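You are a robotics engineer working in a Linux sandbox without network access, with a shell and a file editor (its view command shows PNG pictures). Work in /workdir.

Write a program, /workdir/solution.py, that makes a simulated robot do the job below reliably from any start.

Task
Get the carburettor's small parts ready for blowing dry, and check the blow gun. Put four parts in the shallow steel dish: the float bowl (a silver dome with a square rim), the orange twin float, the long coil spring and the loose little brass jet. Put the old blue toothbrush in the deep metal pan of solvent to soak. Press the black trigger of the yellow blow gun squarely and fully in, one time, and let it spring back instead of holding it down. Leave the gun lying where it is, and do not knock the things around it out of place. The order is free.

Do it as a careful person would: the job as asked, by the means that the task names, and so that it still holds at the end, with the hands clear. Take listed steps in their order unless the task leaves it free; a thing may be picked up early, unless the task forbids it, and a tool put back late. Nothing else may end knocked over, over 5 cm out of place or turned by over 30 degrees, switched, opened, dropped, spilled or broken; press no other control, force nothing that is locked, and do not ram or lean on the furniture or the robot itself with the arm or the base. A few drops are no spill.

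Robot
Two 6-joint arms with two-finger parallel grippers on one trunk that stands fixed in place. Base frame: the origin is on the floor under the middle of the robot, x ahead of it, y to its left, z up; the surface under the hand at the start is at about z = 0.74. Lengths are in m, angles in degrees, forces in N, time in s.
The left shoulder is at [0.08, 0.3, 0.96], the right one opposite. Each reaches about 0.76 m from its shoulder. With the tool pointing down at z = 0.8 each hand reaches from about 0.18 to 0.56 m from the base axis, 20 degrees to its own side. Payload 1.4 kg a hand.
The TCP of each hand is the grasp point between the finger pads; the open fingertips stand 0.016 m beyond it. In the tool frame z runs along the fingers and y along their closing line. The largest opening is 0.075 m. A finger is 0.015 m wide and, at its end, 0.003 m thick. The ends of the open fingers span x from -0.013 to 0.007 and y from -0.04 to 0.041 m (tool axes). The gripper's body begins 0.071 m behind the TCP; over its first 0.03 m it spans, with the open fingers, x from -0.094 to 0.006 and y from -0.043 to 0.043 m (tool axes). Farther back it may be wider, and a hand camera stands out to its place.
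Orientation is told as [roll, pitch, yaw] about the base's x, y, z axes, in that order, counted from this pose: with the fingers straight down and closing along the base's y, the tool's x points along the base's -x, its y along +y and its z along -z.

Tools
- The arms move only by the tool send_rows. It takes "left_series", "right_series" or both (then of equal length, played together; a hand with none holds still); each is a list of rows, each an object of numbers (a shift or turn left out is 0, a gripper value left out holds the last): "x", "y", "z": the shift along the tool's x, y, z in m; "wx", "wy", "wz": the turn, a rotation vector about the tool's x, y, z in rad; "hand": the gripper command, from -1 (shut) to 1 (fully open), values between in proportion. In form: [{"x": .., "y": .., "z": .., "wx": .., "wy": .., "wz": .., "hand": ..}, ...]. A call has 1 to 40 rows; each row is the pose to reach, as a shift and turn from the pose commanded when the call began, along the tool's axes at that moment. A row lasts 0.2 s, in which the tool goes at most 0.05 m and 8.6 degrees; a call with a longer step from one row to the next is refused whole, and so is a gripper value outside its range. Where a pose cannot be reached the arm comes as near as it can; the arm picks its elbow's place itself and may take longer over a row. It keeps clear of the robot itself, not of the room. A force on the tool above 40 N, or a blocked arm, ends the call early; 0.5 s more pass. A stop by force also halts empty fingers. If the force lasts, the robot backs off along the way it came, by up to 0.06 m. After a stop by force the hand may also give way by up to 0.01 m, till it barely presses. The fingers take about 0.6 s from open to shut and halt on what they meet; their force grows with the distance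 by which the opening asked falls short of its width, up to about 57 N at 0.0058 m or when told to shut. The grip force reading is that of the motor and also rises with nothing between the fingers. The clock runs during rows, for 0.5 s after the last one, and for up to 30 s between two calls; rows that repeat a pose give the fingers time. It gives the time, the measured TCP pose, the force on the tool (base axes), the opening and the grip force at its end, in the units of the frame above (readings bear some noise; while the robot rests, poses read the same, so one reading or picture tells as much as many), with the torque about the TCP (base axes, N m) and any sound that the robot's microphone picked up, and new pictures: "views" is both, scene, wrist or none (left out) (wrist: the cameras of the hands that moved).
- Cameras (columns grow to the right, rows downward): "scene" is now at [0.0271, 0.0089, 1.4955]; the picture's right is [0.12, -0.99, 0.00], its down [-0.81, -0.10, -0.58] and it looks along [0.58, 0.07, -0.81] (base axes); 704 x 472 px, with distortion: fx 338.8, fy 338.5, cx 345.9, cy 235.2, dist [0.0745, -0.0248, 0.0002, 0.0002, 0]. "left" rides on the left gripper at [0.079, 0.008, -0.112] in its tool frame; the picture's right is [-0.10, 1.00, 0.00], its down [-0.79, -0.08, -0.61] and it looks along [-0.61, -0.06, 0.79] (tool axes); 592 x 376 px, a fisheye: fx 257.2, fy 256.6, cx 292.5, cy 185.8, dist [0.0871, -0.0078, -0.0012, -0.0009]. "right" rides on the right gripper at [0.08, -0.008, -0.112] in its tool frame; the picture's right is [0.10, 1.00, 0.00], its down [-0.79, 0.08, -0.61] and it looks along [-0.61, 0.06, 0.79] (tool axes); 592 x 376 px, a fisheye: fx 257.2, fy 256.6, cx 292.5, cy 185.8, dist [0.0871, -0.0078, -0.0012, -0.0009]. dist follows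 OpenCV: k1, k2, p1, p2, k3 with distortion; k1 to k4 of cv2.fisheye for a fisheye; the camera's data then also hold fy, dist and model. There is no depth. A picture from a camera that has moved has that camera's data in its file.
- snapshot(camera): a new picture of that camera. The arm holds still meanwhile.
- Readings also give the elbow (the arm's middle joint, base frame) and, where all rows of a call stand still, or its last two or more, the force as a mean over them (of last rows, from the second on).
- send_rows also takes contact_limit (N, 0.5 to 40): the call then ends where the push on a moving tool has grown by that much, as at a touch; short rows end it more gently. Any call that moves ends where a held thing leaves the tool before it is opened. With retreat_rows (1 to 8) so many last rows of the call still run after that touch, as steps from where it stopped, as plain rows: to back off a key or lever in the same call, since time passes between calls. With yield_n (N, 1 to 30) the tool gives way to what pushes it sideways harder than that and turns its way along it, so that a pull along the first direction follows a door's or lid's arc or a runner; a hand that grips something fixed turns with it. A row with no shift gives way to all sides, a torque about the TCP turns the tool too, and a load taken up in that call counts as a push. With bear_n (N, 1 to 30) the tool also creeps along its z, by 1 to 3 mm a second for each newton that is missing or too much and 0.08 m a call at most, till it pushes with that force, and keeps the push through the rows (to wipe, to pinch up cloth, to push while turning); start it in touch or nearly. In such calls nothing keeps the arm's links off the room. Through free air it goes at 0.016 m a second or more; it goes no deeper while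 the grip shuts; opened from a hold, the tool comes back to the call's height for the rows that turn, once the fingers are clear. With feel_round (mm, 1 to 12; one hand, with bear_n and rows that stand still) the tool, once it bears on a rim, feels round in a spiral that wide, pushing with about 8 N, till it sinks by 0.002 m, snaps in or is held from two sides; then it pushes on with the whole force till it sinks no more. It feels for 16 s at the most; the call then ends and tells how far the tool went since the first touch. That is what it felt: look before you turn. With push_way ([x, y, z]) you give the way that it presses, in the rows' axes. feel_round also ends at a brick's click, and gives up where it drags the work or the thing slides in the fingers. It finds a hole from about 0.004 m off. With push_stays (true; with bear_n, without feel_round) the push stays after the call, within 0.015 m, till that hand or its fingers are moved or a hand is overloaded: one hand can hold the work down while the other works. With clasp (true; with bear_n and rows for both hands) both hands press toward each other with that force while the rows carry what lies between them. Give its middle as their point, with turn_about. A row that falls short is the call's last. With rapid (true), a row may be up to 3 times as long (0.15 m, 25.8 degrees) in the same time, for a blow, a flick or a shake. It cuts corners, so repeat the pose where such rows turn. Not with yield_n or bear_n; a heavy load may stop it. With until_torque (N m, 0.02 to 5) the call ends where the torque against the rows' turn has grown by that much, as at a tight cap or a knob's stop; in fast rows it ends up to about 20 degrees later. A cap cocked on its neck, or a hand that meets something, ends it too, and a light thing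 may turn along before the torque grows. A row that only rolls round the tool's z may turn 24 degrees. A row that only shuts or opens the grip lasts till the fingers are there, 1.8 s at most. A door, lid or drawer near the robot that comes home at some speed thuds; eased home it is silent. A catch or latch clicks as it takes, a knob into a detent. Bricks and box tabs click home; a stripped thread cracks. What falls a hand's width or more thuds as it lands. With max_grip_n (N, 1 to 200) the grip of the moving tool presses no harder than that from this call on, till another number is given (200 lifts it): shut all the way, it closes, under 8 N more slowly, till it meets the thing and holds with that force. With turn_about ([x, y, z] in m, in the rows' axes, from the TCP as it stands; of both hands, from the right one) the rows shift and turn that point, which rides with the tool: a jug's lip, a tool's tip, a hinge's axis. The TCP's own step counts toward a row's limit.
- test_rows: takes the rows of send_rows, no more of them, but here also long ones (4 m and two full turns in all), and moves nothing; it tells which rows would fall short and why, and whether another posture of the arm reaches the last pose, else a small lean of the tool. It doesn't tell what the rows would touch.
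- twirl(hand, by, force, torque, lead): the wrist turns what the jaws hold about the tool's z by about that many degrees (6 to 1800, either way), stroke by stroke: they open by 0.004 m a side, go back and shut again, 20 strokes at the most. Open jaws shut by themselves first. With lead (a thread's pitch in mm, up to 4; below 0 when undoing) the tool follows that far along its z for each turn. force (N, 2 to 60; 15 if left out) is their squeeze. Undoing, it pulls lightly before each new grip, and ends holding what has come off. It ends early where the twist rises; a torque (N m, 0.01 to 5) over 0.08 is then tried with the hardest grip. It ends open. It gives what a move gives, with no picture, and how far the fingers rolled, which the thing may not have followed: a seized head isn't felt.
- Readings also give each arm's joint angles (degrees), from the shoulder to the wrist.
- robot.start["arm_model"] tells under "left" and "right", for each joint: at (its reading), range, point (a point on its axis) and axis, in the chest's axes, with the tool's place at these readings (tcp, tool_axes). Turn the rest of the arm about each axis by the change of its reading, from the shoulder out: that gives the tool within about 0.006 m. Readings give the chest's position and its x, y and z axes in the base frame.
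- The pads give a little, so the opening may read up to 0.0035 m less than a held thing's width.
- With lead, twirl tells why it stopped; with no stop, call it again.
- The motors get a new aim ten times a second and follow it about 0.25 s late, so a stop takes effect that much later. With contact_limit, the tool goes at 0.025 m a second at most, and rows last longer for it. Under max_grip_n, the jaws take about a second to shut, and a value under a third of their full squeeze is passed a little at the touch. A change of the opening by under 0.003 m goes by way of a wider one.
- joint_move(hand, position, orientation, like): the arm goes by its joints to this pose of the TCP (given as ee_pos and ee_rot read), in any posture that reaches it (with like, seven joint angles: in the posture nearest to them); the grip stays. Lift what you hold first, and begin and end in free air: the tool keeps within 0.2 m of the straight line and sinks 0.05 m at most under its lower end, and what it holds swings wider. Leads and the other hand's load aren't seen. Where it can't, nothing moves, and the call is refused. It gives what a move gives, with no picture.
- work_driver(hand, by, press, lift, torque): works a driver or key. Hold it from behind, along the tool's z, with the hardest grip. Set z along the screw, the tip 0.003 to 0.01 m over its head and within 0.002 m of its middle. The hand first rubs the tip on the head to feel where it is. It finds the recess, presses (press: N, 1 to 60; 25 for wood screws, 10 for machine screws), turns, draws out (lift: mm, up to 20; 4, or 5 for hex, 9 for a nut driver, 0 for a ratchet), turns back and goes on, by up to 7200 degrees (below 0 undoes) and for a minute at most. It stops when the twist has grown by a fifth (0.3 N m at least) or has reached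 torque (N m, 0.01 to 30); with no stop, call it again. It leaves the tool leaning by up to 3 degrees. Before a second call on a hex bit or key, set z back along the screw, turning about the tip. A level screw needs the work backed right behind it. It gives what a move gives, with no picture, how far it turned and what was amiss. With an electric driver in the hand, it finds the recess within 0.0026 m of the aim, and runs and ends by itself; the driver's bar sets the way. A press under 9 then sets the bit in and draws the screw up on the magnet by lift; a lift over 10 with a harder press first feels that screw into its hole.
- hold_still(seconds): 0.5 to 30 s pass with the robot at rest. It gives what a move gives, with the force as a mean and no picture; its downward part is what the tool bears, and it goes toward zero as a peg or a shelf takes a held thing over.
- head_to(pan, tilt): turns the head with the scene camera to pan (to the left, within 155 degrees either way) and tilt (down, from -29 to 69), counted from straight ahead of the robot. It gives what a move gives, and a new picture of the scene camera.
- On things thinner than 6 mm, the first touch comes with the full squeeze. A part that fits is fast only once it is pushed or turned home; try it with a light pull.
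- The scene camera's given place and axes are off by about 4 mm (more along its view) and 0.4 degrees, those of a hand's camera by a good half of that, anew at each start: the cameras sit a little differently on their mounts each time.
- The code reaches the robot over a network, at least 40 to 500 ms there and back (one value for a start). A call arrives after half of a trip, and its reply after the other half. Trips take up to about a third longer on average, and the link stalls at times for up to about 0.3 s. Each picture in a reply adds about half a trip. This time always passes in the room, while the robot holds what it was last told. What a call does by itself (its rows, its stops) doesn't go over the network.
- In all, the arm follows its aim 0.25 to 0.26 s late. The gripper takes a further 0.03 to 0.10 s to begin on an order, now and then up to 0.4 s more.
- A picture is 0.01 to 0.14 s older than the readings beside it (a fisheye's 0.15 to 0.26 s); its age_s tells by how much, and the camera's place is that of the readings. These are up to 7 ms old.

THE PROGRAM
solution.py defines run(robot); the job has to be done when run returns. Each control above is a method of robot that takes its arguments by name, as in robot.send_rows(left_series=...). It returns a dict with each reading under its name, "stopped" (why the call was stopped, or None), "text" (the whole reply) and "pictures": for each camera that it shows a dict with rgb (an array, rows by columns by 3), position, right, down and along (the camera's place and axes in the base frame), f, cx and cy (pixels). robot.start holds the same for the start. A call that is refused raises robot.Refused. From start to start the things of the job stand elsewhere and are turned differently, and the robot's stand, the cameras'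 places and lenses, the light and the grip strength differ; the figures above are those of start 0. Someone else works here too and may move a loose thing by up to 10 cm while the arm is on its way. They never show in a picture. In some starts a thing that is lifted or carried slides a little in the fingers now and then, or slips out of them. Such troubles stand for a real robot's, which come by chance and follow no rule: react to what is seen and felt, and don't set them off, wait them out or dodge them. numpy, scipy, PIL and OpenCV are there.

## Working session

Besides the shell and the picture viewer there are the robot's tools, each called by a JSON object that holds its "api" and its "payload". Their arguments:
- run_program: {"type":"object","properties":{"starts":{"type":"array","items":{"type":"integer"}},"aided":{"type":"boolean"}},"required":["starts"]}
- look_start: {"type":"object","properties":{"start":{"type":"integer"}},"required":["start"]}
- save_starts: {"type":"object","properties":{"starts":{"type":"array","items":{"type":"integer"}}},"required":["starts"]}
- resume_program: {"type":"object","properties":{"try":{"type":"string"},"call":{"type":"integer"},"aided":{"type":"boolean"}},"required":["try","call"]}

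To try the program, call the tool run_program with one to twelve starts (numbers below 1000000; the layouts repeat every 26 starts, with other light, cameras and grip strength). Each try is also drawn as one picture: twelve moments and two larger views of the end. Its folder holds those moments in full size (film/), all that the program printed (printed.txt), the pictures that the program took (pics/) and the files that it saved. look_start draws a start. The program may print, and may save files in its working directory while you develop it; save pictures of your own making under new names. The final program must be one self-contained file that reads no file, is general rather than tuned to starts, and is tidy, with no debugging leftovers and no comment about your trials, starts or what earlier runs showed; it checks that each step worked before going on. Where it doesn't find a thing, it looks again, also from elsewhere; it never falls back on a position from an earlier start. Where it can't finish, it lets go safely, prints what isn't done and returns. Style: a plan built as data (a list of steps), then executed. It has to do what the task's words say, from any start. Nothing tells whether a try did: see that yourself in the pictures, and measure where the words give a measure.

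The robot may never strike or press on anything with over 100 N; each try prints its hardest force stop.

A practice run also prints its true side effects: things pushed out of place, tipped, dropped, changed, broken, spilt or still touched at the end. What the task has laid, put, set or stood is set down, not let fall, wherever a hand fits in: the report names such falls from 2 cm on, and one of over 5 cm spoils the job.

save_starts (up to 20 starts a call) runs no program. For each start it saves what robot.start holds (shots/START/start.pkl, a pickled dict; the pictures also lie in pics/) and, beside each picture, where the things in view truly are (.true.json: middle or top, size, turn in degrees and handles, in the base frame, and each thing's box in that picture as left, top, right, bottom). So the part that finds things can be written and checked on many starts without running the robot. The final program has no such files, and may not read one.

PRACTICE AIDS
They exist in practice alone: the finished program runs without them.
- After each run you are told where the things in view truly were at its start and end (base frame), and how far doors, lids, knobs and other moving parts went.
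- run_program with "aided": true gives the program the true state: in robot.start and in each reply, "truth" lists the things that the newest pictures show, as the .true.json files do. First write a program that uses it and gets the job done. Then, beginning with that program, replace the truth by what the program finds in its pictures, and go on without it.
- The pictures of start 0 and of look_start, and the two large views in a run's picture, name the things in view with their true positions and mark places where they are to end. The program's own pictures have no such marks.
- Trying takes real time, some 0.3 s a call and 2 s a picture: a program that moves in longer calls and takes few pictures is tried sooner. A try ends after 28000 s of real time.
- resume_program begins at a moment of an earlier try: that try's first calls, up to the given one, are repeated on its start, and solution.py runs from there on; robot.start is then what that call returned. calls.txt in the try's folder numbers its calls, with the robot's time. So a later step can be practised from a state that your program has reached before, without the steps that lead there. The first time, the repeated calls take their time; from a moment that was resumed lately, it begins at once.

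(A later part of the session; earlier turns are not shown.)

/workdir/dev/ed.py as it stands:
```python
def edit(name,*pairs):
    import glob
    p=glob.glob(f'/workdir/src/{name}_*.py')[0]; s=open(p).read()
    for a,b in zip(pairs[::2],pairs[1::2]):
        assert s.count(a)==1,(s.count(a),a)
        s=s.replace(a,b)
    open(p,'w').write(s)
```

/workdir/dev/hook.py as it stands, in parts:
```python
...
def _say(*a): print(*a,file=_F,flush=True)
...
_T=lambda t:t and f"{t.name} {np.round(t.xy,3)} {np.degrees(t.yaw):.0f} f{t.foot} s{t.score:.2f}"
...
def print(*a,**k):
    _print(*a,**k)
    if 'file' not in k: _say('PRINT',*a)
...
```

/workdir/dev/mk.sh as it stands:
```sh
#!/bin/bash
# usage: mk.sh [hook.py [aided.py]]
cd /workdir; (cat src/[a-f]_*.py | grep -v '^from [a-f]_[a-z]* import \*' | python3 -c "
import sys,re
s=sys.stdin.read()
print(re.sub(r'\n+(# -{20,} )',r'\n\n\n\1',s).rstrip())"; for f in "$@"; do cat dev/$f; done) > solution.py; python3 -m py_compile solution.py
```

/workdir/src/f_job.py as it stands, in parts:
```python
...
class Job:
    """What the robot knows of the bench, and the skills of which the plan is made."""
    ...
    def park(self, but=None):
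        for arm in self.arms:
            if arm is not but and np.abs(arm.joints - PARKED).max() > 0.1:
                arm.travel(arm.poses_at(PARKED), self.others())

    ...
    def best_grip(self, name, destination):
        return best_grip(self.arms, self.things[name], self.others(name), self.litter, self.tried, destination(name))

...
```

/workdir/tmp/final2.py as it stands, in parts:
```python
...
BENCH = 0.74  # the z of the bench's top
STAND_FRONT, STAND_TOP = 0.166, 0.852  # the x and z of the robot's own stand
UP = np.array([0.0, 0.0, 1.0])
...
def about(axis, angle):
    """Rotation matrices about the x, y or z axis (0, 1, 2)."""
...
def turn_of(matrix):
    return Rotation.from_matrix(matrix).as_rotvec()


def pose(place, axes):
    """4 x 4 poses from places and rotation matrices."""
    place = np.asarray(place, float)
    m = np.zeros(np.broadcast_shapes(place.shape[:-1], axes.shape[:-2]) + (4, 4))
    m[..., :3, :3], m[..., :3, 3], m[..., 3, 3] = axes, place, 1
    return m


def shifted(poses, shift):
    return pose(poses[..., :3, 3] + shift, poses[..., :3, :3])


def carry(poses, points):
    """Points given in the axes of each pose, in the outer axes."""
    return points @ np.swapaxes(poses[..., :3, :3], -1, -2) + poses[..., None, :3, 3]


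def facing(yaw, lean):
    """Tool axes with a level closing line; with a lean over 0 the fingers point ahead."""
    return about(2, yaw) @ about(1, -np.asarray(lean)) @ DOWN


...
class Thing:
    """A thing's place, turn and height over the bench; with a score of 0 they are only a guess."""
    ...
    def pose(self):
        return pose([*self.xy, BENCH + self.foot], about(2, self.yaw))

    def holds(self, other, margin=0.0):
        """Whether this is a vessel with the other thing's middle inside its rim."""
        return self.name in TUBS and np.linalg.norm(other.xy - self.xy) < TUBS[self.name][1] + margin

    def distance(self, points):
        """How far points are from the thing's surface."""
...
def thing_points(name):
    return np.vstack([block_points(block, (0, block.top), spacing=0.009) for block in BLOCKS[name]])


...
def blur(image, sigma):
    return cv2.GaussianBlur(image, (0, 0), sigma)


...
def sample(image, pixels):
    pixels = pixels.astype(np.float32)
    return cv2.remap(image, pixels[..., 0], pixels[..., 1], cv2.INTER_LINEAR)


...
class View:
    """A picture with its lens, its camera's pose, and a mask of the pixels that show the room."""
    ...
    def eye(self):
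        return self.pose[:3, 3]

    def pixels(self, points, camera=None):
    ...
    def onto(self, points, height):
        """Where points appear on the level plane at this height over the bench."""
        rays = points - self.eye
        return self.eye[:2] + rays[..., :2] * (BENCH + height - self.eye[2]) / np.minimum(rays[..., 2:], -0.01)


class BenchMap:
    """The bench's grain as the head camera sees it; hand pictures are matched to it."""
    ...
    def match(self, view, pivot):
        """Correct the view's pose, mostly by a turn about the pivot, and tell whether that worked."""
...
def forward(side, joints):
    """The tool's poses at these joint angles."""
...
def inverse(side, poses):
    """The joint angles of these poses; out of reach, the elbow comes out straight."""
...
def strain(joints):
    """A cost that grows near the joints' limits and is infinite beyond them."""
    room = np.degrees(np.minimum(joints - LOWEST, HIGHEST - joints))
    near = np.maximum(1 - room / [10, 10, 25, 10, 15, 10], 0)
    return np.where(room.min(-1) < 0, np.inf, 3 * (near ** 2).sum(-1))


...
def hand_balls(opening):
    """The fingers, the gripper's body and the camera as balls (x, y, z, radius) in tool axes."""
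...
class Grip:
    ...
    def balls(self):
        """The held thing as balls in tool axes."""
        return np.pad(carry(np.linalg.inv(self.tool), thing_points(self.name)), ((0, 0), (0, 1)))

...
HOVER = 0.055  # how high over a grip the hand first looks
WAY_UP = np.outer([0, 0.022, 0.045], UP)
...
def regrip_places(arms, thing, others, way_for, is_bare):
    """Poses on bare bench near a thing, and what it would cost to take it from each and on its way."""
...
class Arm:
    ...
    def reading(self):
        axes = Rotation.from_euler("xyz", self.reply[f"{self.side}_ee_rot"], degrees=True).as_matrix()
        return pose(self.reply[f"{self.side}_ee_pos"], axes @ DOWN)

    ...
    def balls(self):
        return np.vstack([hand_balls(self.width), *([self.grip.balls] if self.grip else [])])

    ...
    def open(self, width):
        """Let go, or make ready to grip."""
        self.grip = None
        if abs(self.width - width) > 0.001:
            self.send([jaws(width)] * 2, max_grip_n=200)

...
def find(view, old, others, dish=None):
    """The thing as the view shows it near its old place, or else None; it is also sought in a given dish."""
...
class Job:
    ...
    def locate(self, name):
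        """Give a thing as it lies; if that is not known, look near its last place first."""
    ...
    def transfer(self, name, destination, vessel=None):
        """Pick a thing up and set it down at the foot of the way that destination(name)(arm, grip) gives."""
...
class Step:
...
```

View /workdir/tmp/m1.png

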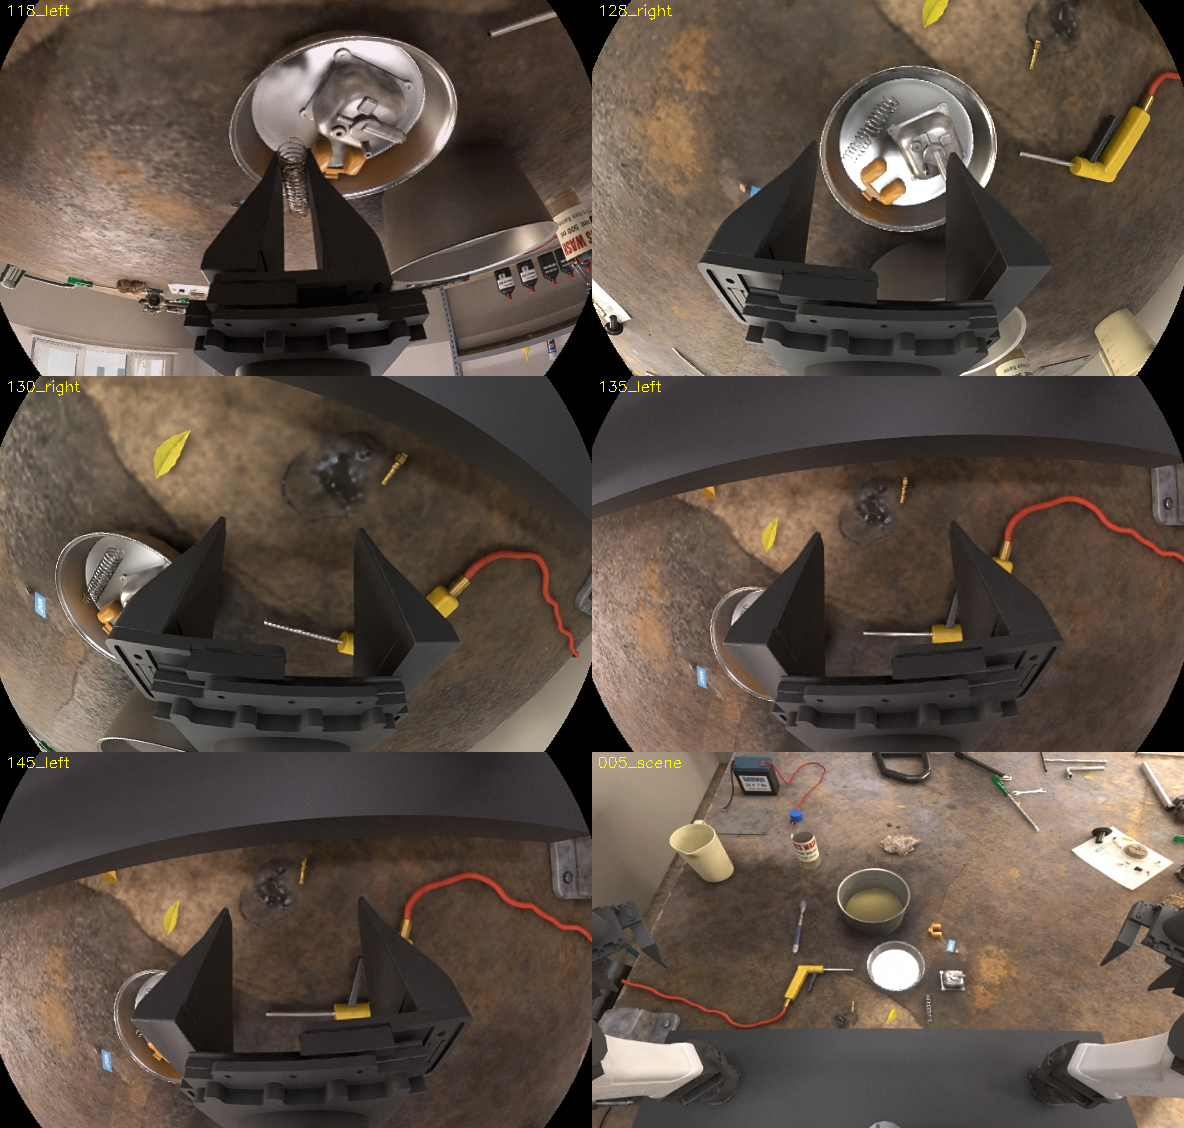

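View /workdir/tmp/m.png

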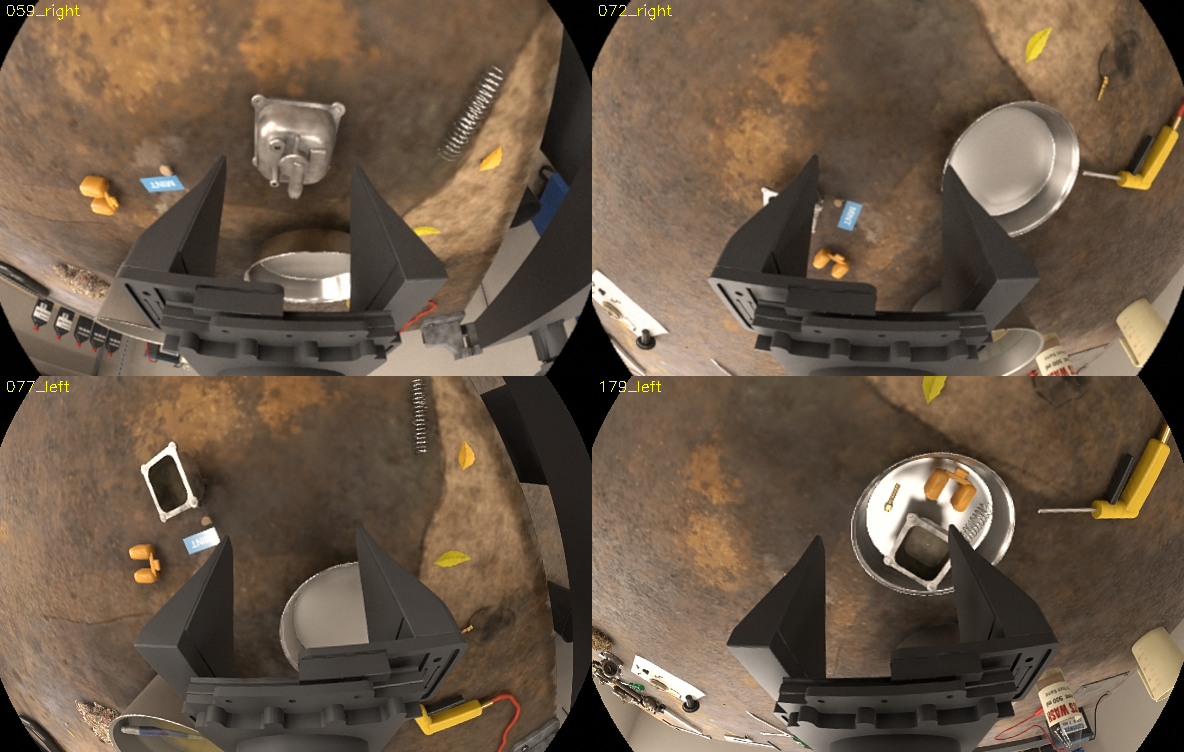

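```bash
cd /workdir; sed -n 1,75p src/b_view.py
```

```text
from a_base import *

# ---------------------------------------------------------------- pictures

def blur(image, sigma):
    return cv2.GaussianBlur(image, (0, 0), sigma)


def masked_blur(image, mask, sigma):
    weight = mask.astype(np.float32)
    total = blur(weight, sigma) + 1e-4
    if image.ndim == 3:
        weight, total = weight[..., None], total[..., None]
    return blur(image * weight, sigma) / total


def sample(image, pixels):
    pixels = pixels.astype(np.float32)
    return cv2.remap(image, pixels[..., 0], pixels[..., 1], cv2.INTER_LINEAR)


def blot(mask, pixels, margin):
    """Clear the mask over the hull of these pixels and a margin round it."""
    hull = cv2.convexHull(np.round(pixels).astype(np.int32))
    cv2.fillConvexPoly(mask, hull, 0)
    cv2.polylines(mask, [hull], True, 0, 2 * margin)


def grid(low, high, step, height=0.0):
    """Points of a level plane at this height over the bench; rows run along x, columns along y."""
    x, y = np.meshgrid(*(np.arange(a, b + step / 2, step) for a, b in zip(low, high)), indexing="ij")
    return np.dstack([x, y, np.full_like(x, BENCH + height)])


class View:
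    """A picture with its lens, its camera's pose, and a mask of the pixels that show the room."""

    def __init__(self, picture):
        self.rgb = np.asarray(picture["rgb"], np.float32)
        axes = np.column_stack([picture["right"], picture["down"], picture["along"]])
        self.pose = pose(picture["position"], turn(turn_of(axes)))
        self.focal = np.array([picture["f"], picture.get("fy", picture["f"])])
        self.centre = np.array([picture["cx"], picture["cy"]])
        self.fisheye = picture.get("model") == "fisheye"
        self.dist = np.asarray(picture.get("dist", np.zeros(5)), float)
        v, u = np.indices(self.rgb.shape[:2])
        in_circle = np.hypot(u - self.centre[0], v - self.centre[1]) < 1.2 * self.focal[0]
        self.mask = (in_circle | (not self.fisheye)).astype(np.float32)

    @property
    def eye(self):
        return self.pose[:3, 3]

    def pixels(self, points, camera=None):
        camera = self.pose if camera is None else camera
        q, k = (points - camera[:3, 3]) @ camera[:3, :3], self.dist
        r = np.hypot(q[..., 0], q[..., 1]) + 1e-12
        if self.fisheye:
            t = np.arctan2(r, q[..., 2])
            scale = np.polyval([k[3], k[2], k[1], k[0], 1], np.minimum(t * t, 2))
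        else:
            t = r / np.maximum(q[..., 2], 1e-3)
            scale = np.polyval([k[4], k[1], k[0], 1], np.minimum(t * t, 3))
        return np.clip(q[..., :2] * (t * scale / r)[..., None] * self.focal + self.centre, -9999, 9999)

    def shows(self, points):
        """Which points are in the picture, sharp enough, and not behind the hand or the robot's stand."""
        rays = points - self.eye
        pixel_size = (rays ** 2).sum(-1) / np.maximum(-rays[..., 2], 1e-3) / self.focal[0]
        past_stand = np.minimum(points[..., 0], self.onto(points, STAND_TOP - BENCH)[..., 0]) > STAND_FRONT + 0.004
        return (sample(self.mask, self.pixels(points)) > 0.99) & (pixel_size < 0.009) & past_stand

    def onto(self, points, height):
        """Where points appear on the level plane at this height over the bench."""
        rays = points - self.eye
```

```bash
cd /workdir; cat src/e_find.py | sed -n 1,242p
```

```text
from c_plan import *

# ---------------------------------------------------------------- finding things

@dataclass
class Looks:
    """How a thing is told from the bench."""
    colour: object  # from brightness, yellowness and redness beyond the bench's: 1 on the thing, 0 off it
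    outline: float  # the outline's share of the score
    level: float  # the height at which the thing is looked for
    symmetry: int  # degrees after which it looks the same again
    least: float  # the lowest score that counts
    least_in_dish: float = None
    thin: float = None  # if given, patches of the colour that are wider do not count
    coloured: int = None  # so many of the first blocks have the colour, else all


LOOKS = {
    "pan": Looks(lambda b, y, r: -10 * r, 0.9, 0.101, 0, 0.4),
    "dish": Looks(lambda b, y, r: -4 * (y + r), 0.75, 0.041, 0, 0.32),
    "bottle": Looks(lambda b, y, r: -2.5 * (y + r + 0.6), 0.1, 0.193, 0, 0.35),
    "gun": Looks(lambda b, y, r: 3.3 * (y - 0.2), 0.3, 0.012, 360, 0.45, coloured=2),
    "brush": Looks(lambda b, y, r: -10 * (y - 0.5 * r + 0.06), 0.5, 0.005, 360, 0.44, coloured=1),
    "bowl": Looks(lambda b, y, r: 0.25 * b - 2 * y - 5 * r, 0.6, 0.003, 90, 0.32, 0.24),
    "float": Looks(lambda b, y, r: 3 * (y + 0.3 * b + 0.5 * r - 0.2), 0.3, 0.009, 360, 0.42, 0.3),
    "jet": Looks(lambda b, y, r: 6 * np.minimum(y - 0.5 * r + 0.1 * b, 0.4), 0.3, 0.003, 360, 0.42, 0.34, thin=0.011),
    "spring": Looks(lambda b, y, r: -3 * (y + r - 0.2 * b), 0.22, 0.008, 180, 0.29, 0.25),
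    "hollow": Looks(lambda b, y, r: 0.3 + 0.7 * b - 3 * (y + r), 0.3, 0.032, 360, 0.48, 0.54),
}
NAMES = ("pan", "dish", "bottle", "gun", "brush", "bowl", "float", "jet", "spring")
# A bowl that has turned over rests aslant and is known by its hollow, which has these corners.
HOLLOW = np.array([[-0.0244, -0.0172, 0.0354], [-0.022, 0.0252, 0.0212], [0.0204, 0.0252, 0.0285],
                   [0.0179, -0.0172, 0.0432]])
WORK_LOW, WORK_HIGH = np.array([0.17, -0.5]), np.array([0.96, 0.46])
NEAR = 0.14  # how far round its last place a thing is sought in a picture
# Scores as shares of the least: enough for a thing where it is expected, for a hint, and for a find from afar.
EXPECTED, HINT, SURE = 0.55, 0.7, 1.3


def ring(radius, height):
    return about(2, np.linspace(0, 2 * np.pi, 60)) @ [radius, 0, height]


def bodies(name):
    """A thing's convex pieces as points in its own axes."""
    if name in TUBS:
        floor, rim, height = TUBS[name]
        return [np.vstack([ring(floor, 0), ring(rim, height)])]
    pieces = []
    for block in BLOCKS[name]:
        bevel = min(block.top - block.bottom, 2 * block.width, 2 * block.length) / 4
        pieces.append(np.vstack([block_points(block, (block.bottom + bevel, block.top - bevel)),
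                                 block_points(block, (block.bottom, block.top), bevel)]))
    return pieces


def shapes(name):
    """The pieces by which a thing is known: a vessel by its rim, the bottle by its cap."""
    if name in TUBS:
        return [ring(0.018 if name == "bottle" else TUBS[name][1], LOOKS[name].level)]
    return [HOLLOW] if name == "hollow" else bodies(name)


def without(view, things):
    """A mask of the pixels that show none of these things."""
    mask = np.ones_like(view.mask)
    for thing in things:
        for piece in bodies(thing.name):
            blot(mask, view.pixels(carry(thing.pose, piece)), 2)
    return mask


def dish_floor(view, dish):
    """A mask of the pixels that show the dish's floor."""
    floor, rim, height = TUBS["dish"]
    masks = np.ones((2, *view.mask.shape), np.float32)
    for mask, edge in zip(masks, (ring(floor - 0.003, DISH_FLOOR + 0.005), ring(rim - 0.005, height))):
        blot(mask, view.pixels(carry(dish.pose, edge)), 0)
    return 1 - masks.max(0)


def tones_of(view, burnt_out=240):
    """Brightness, yellowness and redness; burnt-out pixels take the hue of their surroundings."""
    red, green, blue = np.moveaxis(np.log(blur(view.rgb, 0.6) + 8), 2, 0)
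    hues, burnt = np.dstack([green - blue, red - green]), view.rgb[..., :2].mean(2) > burnt_out
    hues[burnt] = masked_blur(hues, ~burnt, 3)[burnt]
    return np.dstack([(red + green + blue) / 3, hues])


def directions(dx, dy):
    """The lie of an edge as two channels that do not tell its bright side from its dark one."""
    return np.dstack([dx * dx - dy * dy, 2 * dx * dy]) / (dx * dx + dy * dy + 1e-12)[..., None]


class Search:
    """The search for one kind of thing on the bench or in the dish, in a view drawn as from above."""

    def __init__(self, view, name, others, dish=None):
        self.view, self.name, self.looks = view, name, LOOKS[name]
        self.foot = DISH_FLOOR if dish else 0.0
        self.level, self.pieces = self.foot + self.looks.level, shapes(name)
        self.yaws = np.radians(np.arange(0, max(self.looks.symmetry, 1), 10 if name in ("brush", "spring") else 15))
        tones = tones_of(view, np.inf) if dish else tones_of(view)
        shade = tones[..., 0] + (name in ("gun", "float", "jet")) * tones[..., 1]
        self.slopes = np.dstack(np.gradient(shade - blur(shade, 1.5) if name == "spring" else shade)[::-1])
        bench = grid(WORK_LOW, WORK_HIGH, 0.01)
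        usual = sample(np.dstack([tones, np.linalg.norm(self.slopes, axis=2)]), view.pixels(bench))[view.shows(bench)]
        usual = np.median(usual, axis=0) if len(usual) else np.ones(4, np.float32)
        self.tones, self.faint = tones - usual[:3], (1.2 if dish else 2.5) * usual[3]
        self.free = without(view, [other for other in others if other is not dish])
        if dish:
            self.free *= dish_floor(view, dish)

    def hulls(self, xy, yaw):
        """The thing's pieces as they would show at this place, counted from it."""
        lying = Thing(self.name, xy, yaw, self.foot).pose
        return [self.view.onto(carry(lying, piece), self.level) - xy for piece in self.pieces]

    def stencils(self, hulls, step, half):
        """The thing's coloured part, a band round that, its outline and the outline's lie."""
        whole, coloured = np.zeros((2, 2 * half + 1, 2 * half + 1), np.uint8)
        for canvas, some in ((whole, hulls), (coloured, hulls[:self.looks.coloured])):
            for hull in some:
                cv2.fillConvexPoly(canvas, cv2.convexHull(np.int32(16 * (hull[:, ::-1] / step + half))), 1, shift=4)
        band = (cv2.distanceTransform(1 - coloured, cv2.DIST_L2, 3) < 0.0065 / step) & (coloured == 0)
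        breadth = 0.002 if self.name == "pan" else 0.0007
        dx, dy = np.gradient(blur(np.float32(whole), max(breadth / step, 0.7)))
        line = np.hypot(dx, dy)
        return np.float32(coloured), np.float32(band), line, directions(dx, dy) * line[..., None]

    def scores(self, low, high, step, yaws):
        """Places between low and high, and how well the thing fits each with each of these turns."""
        middle = self.view.eye[:2] if (high - low).max() > 3 * NEAR else (low + high) / 2
        hulls = [self.hulls(middle, yaw) for yaw in yaws]
        half = int(min(max(np.abs(np.vstack(some)).max() for some in hulls) + 0.008, 0.12) / step)
        points = grid(low - half * step, high + half * step, step, self.level)
        pixels, seen = self.view.pixels(points), np.float32(self.view.shows(points))
        slopes, free = sample(self.slopes, pixels), seen * sample(self.free, pixels)
        steepness = free * (slopes ** 2).sum(2)
        sharpness = steepness / (steepness + self.faint ** 2)
        lies = np.float32(directions(*((np.gradient(pixels, axis=k) * slopes).sum(2) for k in (0, 1))))
        edges = lies * sharpness[..., None]
        colour = free * self.colour_sign(pixels, sharpness, step)
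        signs = [colour] * len(yaws)
        if self.name == "spring":
            signs = (0.2 * (not self.foot) * colour + coils for coils in self.coil_signs(steepness, lies, step, yaws))
        least_counted = 0.35 if self.name in TUBS else 0.6

        def mean(image, stencil, weight):
            # What is out of sight counts against a fit only a little, unless it is most of the thing.
            total = weight.sum() + 1e-6
            counted = 0.2 + 0.8 * cv2.matchTemplate(seen, weight, cv2.TM_CCORR) / total
            return cv2.matchTemplate(image, stencil, cv2.TM_CCORR) / (total * np.maximum(counted, least_counted))

        scores = []
        for some, sign in zip(hulls, signs):
            inside, band, line, lie = self.stencils(some, step, half)
            scores.append((1 - self.looks.outline) * (mean(sign, inside, inside) - mean(sign, band, band))
                          + self.looks.outline * mean(edges, lie, line))
        least = self.looks.least_in_dish if self.foot else self.looks.least
        return points[half:-half, half:-half, :2], np.array(scores) / least

    def colour_sign(self, pixels, sharpness, step):
        sign = self.looks.colour(*np.moveaxis(sample(self.tones, pixels), 2, 0))
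        if self.looks.thin:
            disc = cv2.getStructuringElement(cv2.MORPH_ELLIPSE, (round(self.looks.thin / step) | 1,) * 2)
            sign = cv2.morphologyEx(sign, cv2.MORPH_TOPHAT, disc)
        if self.name == "bowl":
            # The casting is full of ribs and bosses, unlike a sheen or the dish's floor.
            sign = np.minimum(sign, 1) * np.minimum(2 * blur(sharpness, 0.003 / step), 1) ** 2
        return np.clip(sign, 0, 1) * (-1 if self.name == "hollow" else 1)

    def coil_signs(self, steepness, lies, step, yaws):
        """A spring shows by its coils: edges that cross its length."""
        steepness, lies = (blur(image, 0.0012 / step) for image in (steepness, lies * steepness[..., None]))
        for yaw in yaws:
            coils = (steepness + lies @ np.float32([np.cos(2 * yaw), np.sin(2 * yaw)])) / 2
            yield coils / (0.75 * coils + 0.25 * steepness + self.faint ** 2)

    def can_see(self, thing):
        """Whether nothing hides much of the thing."""
        points = carry(thing.pose[None], np.vstack(self.pieces))
        return (self.view.shows(points) * sample(self.free, self.view.pixels(points))).mean() > 0.6

    def refined(self, xy, yaws):
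        """The best fit of the thing within two centimetres of this place."""
        for reach, step, spread in ((0.018, 0.0015, 0.2), (0.005, 0.001, 0.05), (0.003, 0.0006, 0)):
            places, scores = self.scores(xy - reach, xy + reach, step, yaws if self.looks.symmetry else [0])
            likely = scores - (np.linalg.norm(places - xy, axis=2) / 0.04) ** 2
            k, i, j = np.unravel_index(likely.argmax(), scores.shape)
            xy, yaw = places[i, j], yaws[k] * bool(self.looks.symmetry)
            yaws = yaw + np.linspace(-spread, spread, 7)
        return Thing(self.name, xy, yaw, self.foot, scores[k, i, j])

    def candidates(self, low, high):
        """The best few fits between low and high, the best first."""
        places, scores = self.scores(low, high, 0.002, self.yaws)
        scores = scores.max(0)
        peaks = (scores == cv2.dilate(scores, np.ones((21, 21)))) & (scores > 0.2)
        found = [self.refined(xy, self.yaws) for xy in places[peaks][np.argsort(-scores[peaks])[:4]]]
        return sorted(found, key=attrgetter("score"), reverse=True)


def find(view, old, others, dish=None):
    """The thing as the view shows it near its old place, or else None; it is also sought in a given dish."""
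    others = [other for other in others if not old.holds(other)]
    forms = ["bowl", "hollow"] if old.name == "bowl" else [old.name]
    best = same = replace(old, score=0)
    hidden = True
    for form, vessel in product(forms, [None, dish] if dish else [None]):
        search = Search(view, form, others, vessel)
        middle, reach = (dish.xy, TUBS["dish"][0]) if vessel else (old.xy, NEAR)
        best = max([best, *search.candidates(middle - reach, middle + reach)], key=attrgetter("score"))
        if search.foot == old.foot and (old.score or old.foot):
            same = max(same, search.refined(old.xy, old.yaw + np.linspace(-0.3, 0.3, 5)), key=attrgetter("score"))
            hidden = hidden and not search.can_see(old)
    if best.score > max(1, same.score / 0.8):
        return replace(best, name=old.name)
    if same.score > EXPECTED:
        # A glimpse is enough to confirm a known place, but not to correct it.
        glimpse = same.score < 1 and (hidden or old.foot or old.name in TUBS)
        return old if old.score and glimpse else replace(same, name=old.name)
    return old if old.score and old.name in BLOCKS and (hidden or old.foot) else None


def litter_spots(view, things):
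    """Points of the bench that stand out as bright or coloured and belong to none of these things."""
    points = grid(WORK_LOW, WORK_HIGH, 0.002)
    pixels = view.pixels(points)
    seen = view.shows(points) & (sample(cv2.erode(without(view, things), None), pixels) > 0.99)
    logs = sample(np.log(view.rgb + 8), pixels)
    marks = masked_blur(logs, seen, 1) - masked_blur(logs, seen, 8)
    return points[seen & (np.maximum(marks.max(2), np.ptp(marks, axis=2)) > 0.3)]


def brush_soaks(view, pan):
    """Whether the brush's blue handle shows inside the pan's rim."""
    _, rim, height = TUBS["pan"]
    points = grid(pan.xy - rim, pan.xy + rim, 0.002, height)
    inside = np.linalg.norm(points[..., :2] - pan.xy, axis=2) < rim - 0.005
    yellowness = sample(tones_of(view), view.pixels(points))[inside, 1]
    return (yellowness < np.percentile(yellowness, 20) - 0.11).sum() > 12
```

```bash
cd /workdir; cat > tmp/edge.py <<'E'
import sys,json; sys.path.insert(0,'src')
from f_job import *
def load(d,n):
    p=json.load(open(f'runs/{d}/pics/{n}.json')); p['rgb']=cv2.imread(f'runs/{d}/pics/{n}.png')[...,::-1]; return View(p)
d='027_start168'
bench=BenchMap(load(d,'005_scene'))
for n in ('130_right','135_left','138_left','145_left'):
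    v=load(d,n); v.mask[150:,100:500]=0
    ok=bench.match(v,v.eye+v.pose[:3,2]*0.12)
    t=find(v,Thing('jet',np.array([0.2,0.13])),[])
    print(n,ok,v.eye.round(3),t)
    g=blur(np.log(v.rgb+8),1)
    for y in (0.05,0.1,0.15):
        z=np.arange(0.74,0.86,0.001); pts=np.column_stack([0*z+STAND_FRONT,0*z+y,z])
        s=sample(g,v.pixels(pts)[None])[0]; r=s[:,0]-s[:,2]
        print('   edge z at x=0.166:',round(z[np.argmin(np.convolve(np.gradient(r),np.ones(3),'same'))],3))
E
python3 tmp/edge.py
cat > dev/guard.py <<'E'


import pickle
def run(robot):
    rng=np.random.default_rng(3); out=[]
    job=Job(robot); job.park()
    for a in job.arms: a.open(0.03)
    n=0
    while n<300:
        a=job.arms[n%2]; s=a.side
        p=pose([rng.uniform(0.12,0.185),rng.uniform(-0.2,0.2),rng.uniform(0.752,0.83)],facing(rng.uniform(-3.14,3.14),rng.uniform(-0.9,0.9)))
        j=inverse(s,p)
        if not strain(j)<4: continue
        b=hand_balls(0.03); pts=carry(p,b[:,:3])
        ah,ab=pts[:,0]-STAND_FRONT,np.abs(pts[:,2]-0.842)-0.01
        g=np.hypot(np.maximum(ah,0),np.maximum(ab,0))+np.minimum(np.maximum(ah,ab),0)-b[:,3]
        if g.min()<0.003 or (ah[pts[:,2]<0.85].min(initial=1)>-0.004): continue
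        n+=1
        hi=inverse(s,shifted(p,[0.06,0,0.03]))
        path=np.concatenate([forward(s,np.linspace(a.joints,hi,9)[1:]),[shifted(p,[0.03,0,0.0]),p]])
        steps=np.linalg.inv(a.command)@path
        rows=[dict(zip(("x","y","z","wx","wy","wz"),r)) for r in np.hstack([steps[:,:3,3],turn_of(steps[:,:3,:3])]).tolist()]
        try: t=robot.test_rows(**{s+'_series':rows})['text']
        except robot.Refused as e: t='REF '+str(e)
        out.append((s,p,g.min(),b[g.argmin()],t))
    pickle.dump(out,open('guard.pkl','wb'))
E
dev/mk.sh guard.py
```

```text
130_right True [0.187 0.06  0.929] Thing(name='jet', xy=array([0.1846, 0.139 ]), yaw=np.float64(6.05471925271377), foot=0.0, score=np.float32(1.7473323))
   edge z at x=0.166: 0.822
   edge z at x=0.166: 0.81
   edge z at x=0.166: 0.806
135_left True [0.22  0.134 1.024] Thing(name='jet', xy=array([0.184 , 0.1384]), yaw=np.float64(6.038052586047104), foot=0.0, score=np.float32(1.8586446))
   edge z at x=0.166: 0.808
   edge z at x=0.166: 0.805
   edge z at x=0.166: 0.804
138_left True [0.22  0.138 1.025] Thing(name='jet', xy=array([0.184 , 0.1391]), yaw=np.float64(6.0880525860471035), foot=0.0, score=np.float32(1.8655143))
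   edge z at x=0.166: 0.81
   edge z at x=0.166: 0.81
   edge z at x=0.166: 0.803
145_left True [0.218 0.139 1.025] Thing(name='jet', xy=array([0.1844, 0.1391]), yaw=np.float64(6.0880525860471035), foot=0.0, score=np.float32(1.8534908))
   edge z at x=0.166: 0.814
   edge z at x=0.166: 0.81
   edge z at x=0.166: 0.803
```

{"api": "run_program", "payload": {"starts": [168], "aided": true}}

```text
start 168: the program ran to its end; ended at 91 s after 304 calls; force stops 0; side effects: none; picture: runs/028_start168/film.png
truly, at the start (base frame, m): float bowl middle [0.32, -0.18, 0.76], turned -90.0 degrees; steel parts dish middle [0.35, -0.03, 0.761], turned -90.0 degrees; twin float middle [0.48, -0.147, 0.749], turned -90.0 degrees; slide spring middle [0.24, -0.11, 0.748], turned 0.0 degrees; main jet middle [0.246, 0.08, 0.743], turned -90.0 degrees; old toothbrush middle [0.5, 0.25, 0.748], turned 0.0 degrees; wash pan middle [0.55, 0.03, 0.791], turned -90.0 degrees; blow gun trigger middle [0.314, 0.188, 0.75], turned to -0.0 degrees (shut 0.0, open 18.0); fallen leaf middle [0.155, -0.108, 0.742], turned -125.0 degrees; blow gun middle [0.3, 0.169, 0.75], turned -91.0 degrees; fallen leaf middle [0.22, -0.02, 0.742], turned 153.0 degrees; sweet wrapper middle [0.433, -0.191, 0.74], its own corners [[0.411, -0.194, 0.74], [0.449, -0.205, 0.74], [0.454, -0.188, 0.74], [0.416, -0.176, 0.74]], 100% lying open
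truly, at the end (base frame, m): float bowl middle [0.32, -0.18, 0.76], turned -90.0 degrees; steel parts dish middle [0.35, -0.03, 0.761], turned -90.0 degrees; twin float middle [0.48, -0.147, 0.749], turned -90.0 degrees; slide spring middle [0.24, -0.11, 0.748], turned 0.0 degrees; main jet middle [0.246, 0.08, 0.743], turned -90.0 degrees; old toothbrush middle [0.5, 0.25, 0.748], turned 0.0 degrees; wash pan middle [0.55, 0.03, 0.791], turned -90.0 degrees; blow gun trigger middle [0.314, 0.188, 0.75], turned to -0.0 degrees (shut 0.0, open 18.0); vice jaw middle [0.11, 0.58, 0.81], slid to 0.0 (shut 0.0, open 0.08); vice screw bar middle [0.035, 0.58, 0.786], turned to 0.0 degrees (shut 0.0, open 200.0); blow gun middle [0.3, 0.169, 0.75], turned -91.0 degrees; pebble middle [0.412, -0.203, 0.742], turned -40.0 degrees; sweet wrapper middle [0.433, -0.191, 0.74], its own corners [[0.411, -0.194, 0.74], [0.449, -0.205, 0.74], [0.454, -0.188, 0.74], [0.416, -0.176, 0.74]], 100% lying open; fallen leaf middle [0.155, -0.108, 0.742], turned -125.0 degrees
truly, parts that move: blow gun trigger turns from 0 (shut) to 18 (open) degrees: -0 at the start, -0 to -0 on the way, -0 at the end; vice jaw slides from 0 (shut) to 80 (open) mm: 0 at the start, 0 to 0 on the way, 0 at the end; vice screw bar turns from 0 (shut) to 200 (open) degrees: 0 at the start, 0 to 0 on the way, 0 at the end
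```

```bash
cd /workdir; cp tmp/final2.py solution.py; cat > tmp/g.py <<'E'
import pickle,sys,re,numpy as np
sys.path.insert(0,'src')
from c_plan import *
o=pickle.load(open('runs/028_start168/guard.pkl','rb'))
R=[]
for s,p,g,b,t in o:
    b=hand_balls(0.03); pts=carry(p,b[:,:3]); k=(pts[:,0]-b[:,3]<STAND_FRONT-0.003)&(pts[:,2]<0.85)
    m=re.search(r'row ([\d, ]+)\((row \d+): ([^;]*); short by ([\d.]+)',t)
    st='free' if not m or '10' not in m.group(1) else 'body' if 'body' in m.group(3) else 'other'
    R.append(((pts[k,2]+b[k,3]).max(),st))
for lo in np.arange(0.73,0.85,0.01):
    print(round(lo,2),{k:sum(lo<=z<lo+0.01 and st==k for z,st in R) for k in ('free','body','other')})
E
python3 tmp/g.py
```

```text
0.73 {'free': np.int64(0), 'body': np.int64(0), 'other': np.int64(0)}
0.74 {'free': np.int64(5), 'body': np.int64(0), 'other': np.int64(0)}
0.75 {'free': np.int64(16), 'body': np.int64(0), 'other': np.int64(0)}
0.76 {'free': np.int64(27), 'body': np.int64(0), 'other': np.int64(0)}
0.77 {'free': np.int64(38), 'body': np.int64(0), 'other': np.int64(0)}
0.78 {'free': np.int64(25), 'body': np.int64(0), 'other': np.int64(0)}
0.79 {'free': np.int64(26), 'body': np.int64(16), 'other': np.int64(5)}
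0.8 {'free': np.int64(4), 'body': np.int64(44), 'other': np.int64(13)}
0.81 {'free': np.int64(5), 'body': np.int64(34), 'other': np.int64(10)}
0.82 {'free': np.int64(1), 'body': np.int64(26), 'other': np.int64(3)}
0.83 {'free': np.int64(0), 'body': np.int64(2), 'other': np.int64(0)}
0.84 {'free': np.int64(0), 'body': np.int64(0), 'other': np.int64(0)}
```

```bash
cd /workdir; rm -rf tmp/src_final2; cp -r src tmp/src_final2; grep -n "UP\b" src/*.py | cut -c1-170; grep -n "STAND_" src/*.py | cut -c1-170; ls dev shots | head -90 | tr '\n' ' '; sed -n 75,85p src/b_view.py
```

```text
src/a_base.py:22:UP = np.array([0.0, 0.0, 1.0])
src/c_plan.py:156:WAY_UP = np.outer([0, 0.022, 0.045], UP)
src/c_plan.py:177:    ways = shifted(tools[:, None], np.outer([0, 0.025, HOVER], UP))
src/c_plan.py:247:        tools.append(places @ shifted(tipped, (drop - lowest) * UP))
src/c_plan.py:249:    ways = shifted(np.concatenate(tools)[:, None], WAY_UP)
src/c_plan.py:273:    rise = np.outer([0, 0.03, 0.06, 0.09, 0.115], UP) + np.outer([0, 0, 0.003, 0.008, 0.015], back)
src/c_plan.py:319:    return cost, None if best is None else shifted(places[best] @ grip.tool, WAY_UP)
src/d_arm.py:10:MADE_UP = np.array([0.45, 0.8, 0.8, 0.8, 0.6, 0.8])
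src/d_arm.py:102:            self.amiss += MADE_UP * np.clip(short, -0.015, 0.015)
src/d_arm.py:109:        self.move(shifted(self.tool, height * UP))
src/d_arm.py:116:        above = shifted(goal, 0.018 * UP)
src/d_arm.py:121:        self.move(shifted(goal, 0.006 * UP))
src/d_arm.py:127:            self.move(shifted(goal, -0.003 * UP), to_touch=True)
src/f_job.py:135:            arm.travel(shifted(self.things[name].pose @ grip.taking, HOVER * UP), self.others())
src/f_job.py:140:            arm.move(shifted(self.things[name].pose @ grip.taking, 0.025 * UP))
src/f_job.py:184:        arm.move(shifted(way[0], 0.011 * UP))
src/f_job.py:238:                way = shifted(arm.taken_at, WAY_UP)
src/a_base.py:21:STAND_FRONT, STAND_TOP = 0.166, 0.852  # the x and z of the robot's own stand
src/b_view.py:70:        past_stand = np.minimum(points[..., 0], self.onto(points, STAND_TOP - BENCH)[..., 0]) > STAND_FRONT + 0.004
src/c_plan.py:73:    ahead, above = points[..., 0] - STAND_FRONT, points[..., 2] - STAND_TOP
dev: aided.py c1.py c2.py c3.py c4.py cases.py data.py drop.py e1.py ed.py ends.py f1.py f2.py f3.py f4.py f5.py f6.py g1.py geo.py guard.py hook.py kin.py l1.py lay.py m1.py mk.sh mont.py p1.py p2.py p3.py p4.py p5.py p6.py reg.py s1.py sm.py sm.sh sv.py t1.py t2.py t3.py t4.py t5.py t6.py t7.py t8.py t9.py tr.sh truth.py u1.py u2.py u3.py u4.py u5.py u6.py vload.py x1.py x2.py x_common.py  shots: 0 1 10 11 12 13 14 15 16 17 18 19 2 20 21 22 23 24 25 26 27 28 29 3 30 31 32 33         rays = points - self.eye
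        return self.eye[:2] + rays[..., :2] * (BENCH + height - self.eye[2]) / np.minimum(rays[..., 2:], -0.01)


class BenchMap:
    """The bench's grain as the head camera sees it; hand pictures are matched to it."""
    LOW, HIGH, STEP, PATCH = (0.13, -0.7), (1.05, 0.7), 0.002, 12

    def __init__(self, view):
        self.points = grid(self.LOW, self.HIGH, self.STEP)
        self.grain = self.grain_of(view)[0]
```

```bash
cd /workdir/dev; python3 - <<'E'
from ed import edit
edit('a',"STAND_FRONT, STAND_TOP = 0.166, 0.852  # the x and z of the robot's own stand",
"STAND_FRONT, STAND_BOTTOM, STAND_TOP = 0.166, 0.797, 0.852  # the robot's stand is a slab that overhangs the bench",
'''def carry(poses, points):''','''def raised(poses, height):
    """Poses higher by so much; close to the stand the way up slants forward."""
    slant = np.clip((STAND_FRONT + 0.04 - poses[..., :1, 3]) / 0.04, 0, 1)
    return shifted(poses, np.asarray(height)[..., None] * (UP + slant * [1, 0, 0]))


def carry(poses, points):''')
edit('b',"        past_stand = np.minimum(points[..., 0], self.onto(points, STAND_TOP - BENCH)[..., 0]) > STAND_FRONT + 0.004\n",
"""        at_edges = [self.onto(points, z - BENCH)[..., 0] for z in (STAND_BOTTOM, STAND_TOP)]
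        past_stand = np.minimum(*at_edges) > STAND_FRONT + 0.004
""")
edit('c','''    ahead, above = points[..., 0] - STAND_FRONT, points[..., 2] - STAND_TOP
    gap = np.hypot(np.maximum(ahead, 0), np.maximum(above, 0)) - 0.004
    gap = np.minimum(gap, np.where((balls[:, 3] > 0) | bench, points[..., 2] - BENCH, np.inf))
''','''    x, z = points[..., 0], points[..., 2]
    gap = np.hypot(np.maximum(x - STAND_FRONT, 0), z - np.clip(z, STAND_BOTTOM, STAND_TOP)) - 0.004
    gap = np.minimum(gap, np.where((balls[:, 3] > 0) | bench, z - BENCH, np.inf))
''',
"shifted(tools[:, None], np.outer([0, 0.025, HOVER], UP))","raised(tools[:, None], [0, 0.025, HOVER])",
"WAY_UP = np.outer([0, 0.022, 0.045], UP)","WAY_UP = [0, 0.022, 0.045]",
"shifted(np.concatenate(tools)[:, None], WAY_UP)","raised(np.concatenate(tools)[:, None], WAY_UP)",
"shifted(places[best] @ grip.tool, WAY_UP)","raised(places[best] @ grip.tool, WAY_UP)",
"            (0, 90, 0, 0.028, 0.042, -0.002, 8)],","            (0.004, 0, 24, 0.005, 0.026, -0.002, 5), (0, 90, 0, 0.028, 0.042, -0.002, 8)],")
edit('d',"shifted(self.tool, height * UP)","raised(self.tool, height)","shifted(goal, 0.018 * UP)","raised(goal, 0.018)","shifted(goal, 0.006 * UP)","raised(goal, 0.006)")
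edit('f',"shifted(self.things[name].pose @ grip.taking, HOVER * UP)","raised(self.things[name].pose @ grip.taking, HOVER)",
"shifted(self.things[name].pose @ grip.taking, 0.025 * UP)","raised(self.things[name].pose @ grip.taking, 0.025)",
"shifted(way[0], 0.011 * UP)","raised(way[0], 0.011)","shifted(arm.taken_at, WAY_UP)","raised(arm.taken_at, WAY_UP)")
E
cat > cover.py <<'E'
import sys,json,glob,pickle; sys.path.insert(0,sys.argv[1])
from f_job import *
_NAMES={'float bowl':'bowl','twin float':'float','slide spring':'spring','main jet':'jet','old toothbrush':'brush','steel parts dish':'dish','wash pan':'pan','blow gun':'gun'}
def _thing(t):
    n=_NAMES[t['name']]; xy=np.array(t['centre'][:2]); yaw=np.radians(t['yaw'])
    if n=='float': yaw+=np.pi; xy=xy-0.0037*np.array([np.cos(yaw),np.sin(yaw)])
    if n=='jet': yaw+=np.pi/2
    if n=='gun':
        yaw+=np.radians(91); xy=xy+about(2,yaw)[:2,:2]@[0.012,0.060]; yaw-=np.radians(16)
    return Thing(n,xy,yaw)
class R: pass
def layout(k):
    r=R(); r.start=pickle.load(open(f'/workdir/shots/{k}/start.pkl','rb')); job=Job(r)
    for f in glob.glob(f'/workdir/shots/{k}/pics/*.true.json'):
        d=json.load(open(f)); d=d if isinstance(d,list) else d['things']
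        for t in d:
            if t['name'] in _NAMES: job.things[_NAMES[t['name']]]=_thing(t)
    return job
if __name__=='__main__':
    job=layout(12)
    for n in ('brush','bowl','float','spring'): job.things.pop(n)
    for name,y in (('jet',0.1),('spring',-0.14),('bowl',-0.18)):
        for yaw in (0,30,60,90):
            row=[]
            for x in (0.15,0.165,0.18,0.195,0.21):
                job.things[name]=Thing(name,np.array([x,y]),np.radians(yaw))
                c,a,g=job.best_grip(name,job.into_dish); row.append(f'{c:5.1f}')
            print(name,yaw,*row,flush=True)
        job.things.pop(name)
E
export OMP_NUM_THREADS=1 OPENBLAS_NUM_THREADS=1; python3 cover.py /workdir/tmp/src_final2 > ../tmp/c_old.txt & python3 cover.py /workdir/src > ../tmp/c_new.txt; wait; paste ../tmp/c_old.txt ../tmp/c_new.txt
```

```text
jet 0   inf   inf   inf   4.1   3.3	jet 0  16.8   7.1   4.1   3.3   3.3
jet 30   inf   inf   inf   7.0   3.3	jet 30  32.9  13.2   7.0   4.6   3.3
jet 60   inf   inf   inf  14.3   5.6	jet 60   inf  44.6  16.9   9.3   5.6
jet 90   inf   inf  25.9  10.2  10.5	jet 90  24.5  11.0  10.0  10.2  10.5
spring 0   inf   6.2   3.9   2.5   2.5	spring 0   7.9   5.1   3.0   2.5   2.5
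spring 30   inf  31.8   6.7   3.9   2.5	spring 30  14.9   8.4   6.3   3.8   2.5
spring 60   inf   inf   inf  24.7   6.0	spring 60   inf  42.4  17.7   9.4   6.0
spring 90   inf   inf   inf   inf  21.0	spring 90   inf   inf   inf   inf  21.0
bowl 0   inf   inf  17.1   1.2   1.1	bowl 0   inf   6.7   1.6   1.1   1.1
bowl 30   inf   inf   inf  11.1   2.0	bowl 30   inf   inf   9.2   2.8   2.0
bowl 60   inf   inf   inf  11.1   2.0	bowl 60   inf   inf   9.2   2.8   2.0
bowl 90   inf   inf  17.1   1.2   1.1	bowl 90   inf   6.7   1.6   1.1   1.1
```

```bash
cd /workdir/dev; cat > cover2.py <<'E'
from cover import *
half=int(sys.argv[2]); ORDER=['brush','bowl','float','spring','jet']
for k in range(half,26,2):
    rng=np.random.default_rng(k); job=layout(k)
    for name in ORDER:
        t0=job.things[name]; dest=job.into_pan if name=='brush' else job.into_dish; n=0
        while n<5:
            a=rng.uniform(0,2*np.pi); t=Thing(name,t0.xy+rng.uniform(0.04,0.1)*np.array([np.cos(a),np.sin(a)]),t0.yaw+rng.uniform(-0.25,0.25))
            pts=carry(t.pose,thing_points(name)); gaps={o.name:(o.distance(pts).min() if not o.holds(t) else -1) for o in job.others(name)}
            near=min(gaps,key=gaps.get)
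            if gaps[near]<0.012: continue
            n+=1; job.things[name]=t
            c=job.best_grip(name,dest)[0]; c2=np.nan
            if c>(6 if name=='brush' else 18):
                others=job.others(name)
                places=regrip_places(job.arms,t,others,dest(name),lambda p:np.ones(p.shape[:-1],bool)&(p[...,0]>0.2))
                c2=job.best_grip(name,lambda _:partial(way_onto_bench,*places,others))[0]
            print(k,name,*t.xy.round(3),round(np.degrees(t.yaw)),near,round(gaps[near]*1000),round(c,1),round(c2,1),round(np.fmin(c,c2),1),flush=True)
        job.things.pop(name)
E
export OMP_NUM_THREADS=1 OPENBLAS_NUM_THREADS=1; (python3 cover2.py /workdir/src 0 > ../tmp/c0.txt & python3 cover2.py /workdir/src 1 > ../tmp/c1.txt; wait); cat ../tmp/c0.txt ../tmp/c1.txt | wc -l; cat ../tmp/c0.txt ../tmp/c1.txt | awk '$NF=="inf" || $NF>25'
```

```text
Still running in the background as job /tmp/bash_jobs.1000/e1f08065f151 (pid 8547).
```

```bash
cat /tmp/bash_jobs.1000/e1f08065f151/stdout /tmp/bash_jobs.1000/e1f08065f151/stderr
```

```text
650
0 float 0.671 -0.128 179 pan 21 inf inf inf
0 float 0.759 -0.22 188 pan 120 inf inf inf
0 float 0.795 -0.14 192 pan 62 inf inf inf
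2 bowl 0.145 -0.181 148 spring 87 inf inf inf
2 bowl 0.133 -0.138 141 spring 57 inf inf inf
2 spring 0.126 -0.077 -22 dish 142 42.1 38.2 38.2
4 brush 0.809 0.206 183 pan 128 inf inf inf
4 brush 0.81 0.268 165 pan 190 inf inf inf
4 float 0.783 -0.216 332 pan 81 inf inf inf
6 float 0.664 -0.164 99 pan 33 inf inf inf
8 spring 0.135 -0.102 -115 dish 187 inf inf inf
14 brush 0.682 0.151 164 pan 36 inf 29.1 29.1
14 brush 0.702 0.145 159 pan 38 inf 36.5 36.5
16 brush 0.775 0.117 143 pan 22 inf inf inf
16 float 0.761 -0.252 270 pan 135 inf inf inf
16 float 0.794 -0.178 254 pan 60 inf inf inf
16 float 0.788 -0.14 264 pan 23 inf inf inf
5 brush 0.677 0.121 -147 pan 27 inf 32.8 32.8
9 brush 0.805 0.21 -161 pan 57 inf inf inf
9 float 0.75 -0.234 332 pan 151 inf inf inf
```

```bash
cd /workdir; cat > dev/near.py <<'E'


def _hide(job,name):
    rng=np.random.default_rng(int(abs(job.arms[0].reading[0,3])*1e6)+len(name))
    old=replace(job.locate(name)); others=job.others(name)
    x={'jet':rng.uniform(0.163,0.186),'spring':rng.uniform(0.165,0.19),'bowl':rng.uniform(0.18,0.2)}[name]
    places=pose([[x,old.xy[1]+d,BENCH] for d in (0,0.02,-0.02)],about(2,[old.yaw+rng.uniform(-0.25,0.25)]*3))
    job.transfer(name,lambda _:partial(way_onto_bench,places,np.zeros(3),others))
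    _say('HID',_T(job.things[name])); job.park(); job.things[name]=old
PLAN=[PLAN[0]]+[s for n in ('spring','jet') for s in (Step('hide '+n,_hide,(n,)),Step('put the '+n,Job.put,(n,'dish')))]+[PLAN[-1]]
E
dev/mk.sh hook.py near.py
```

```text
(no output)
```

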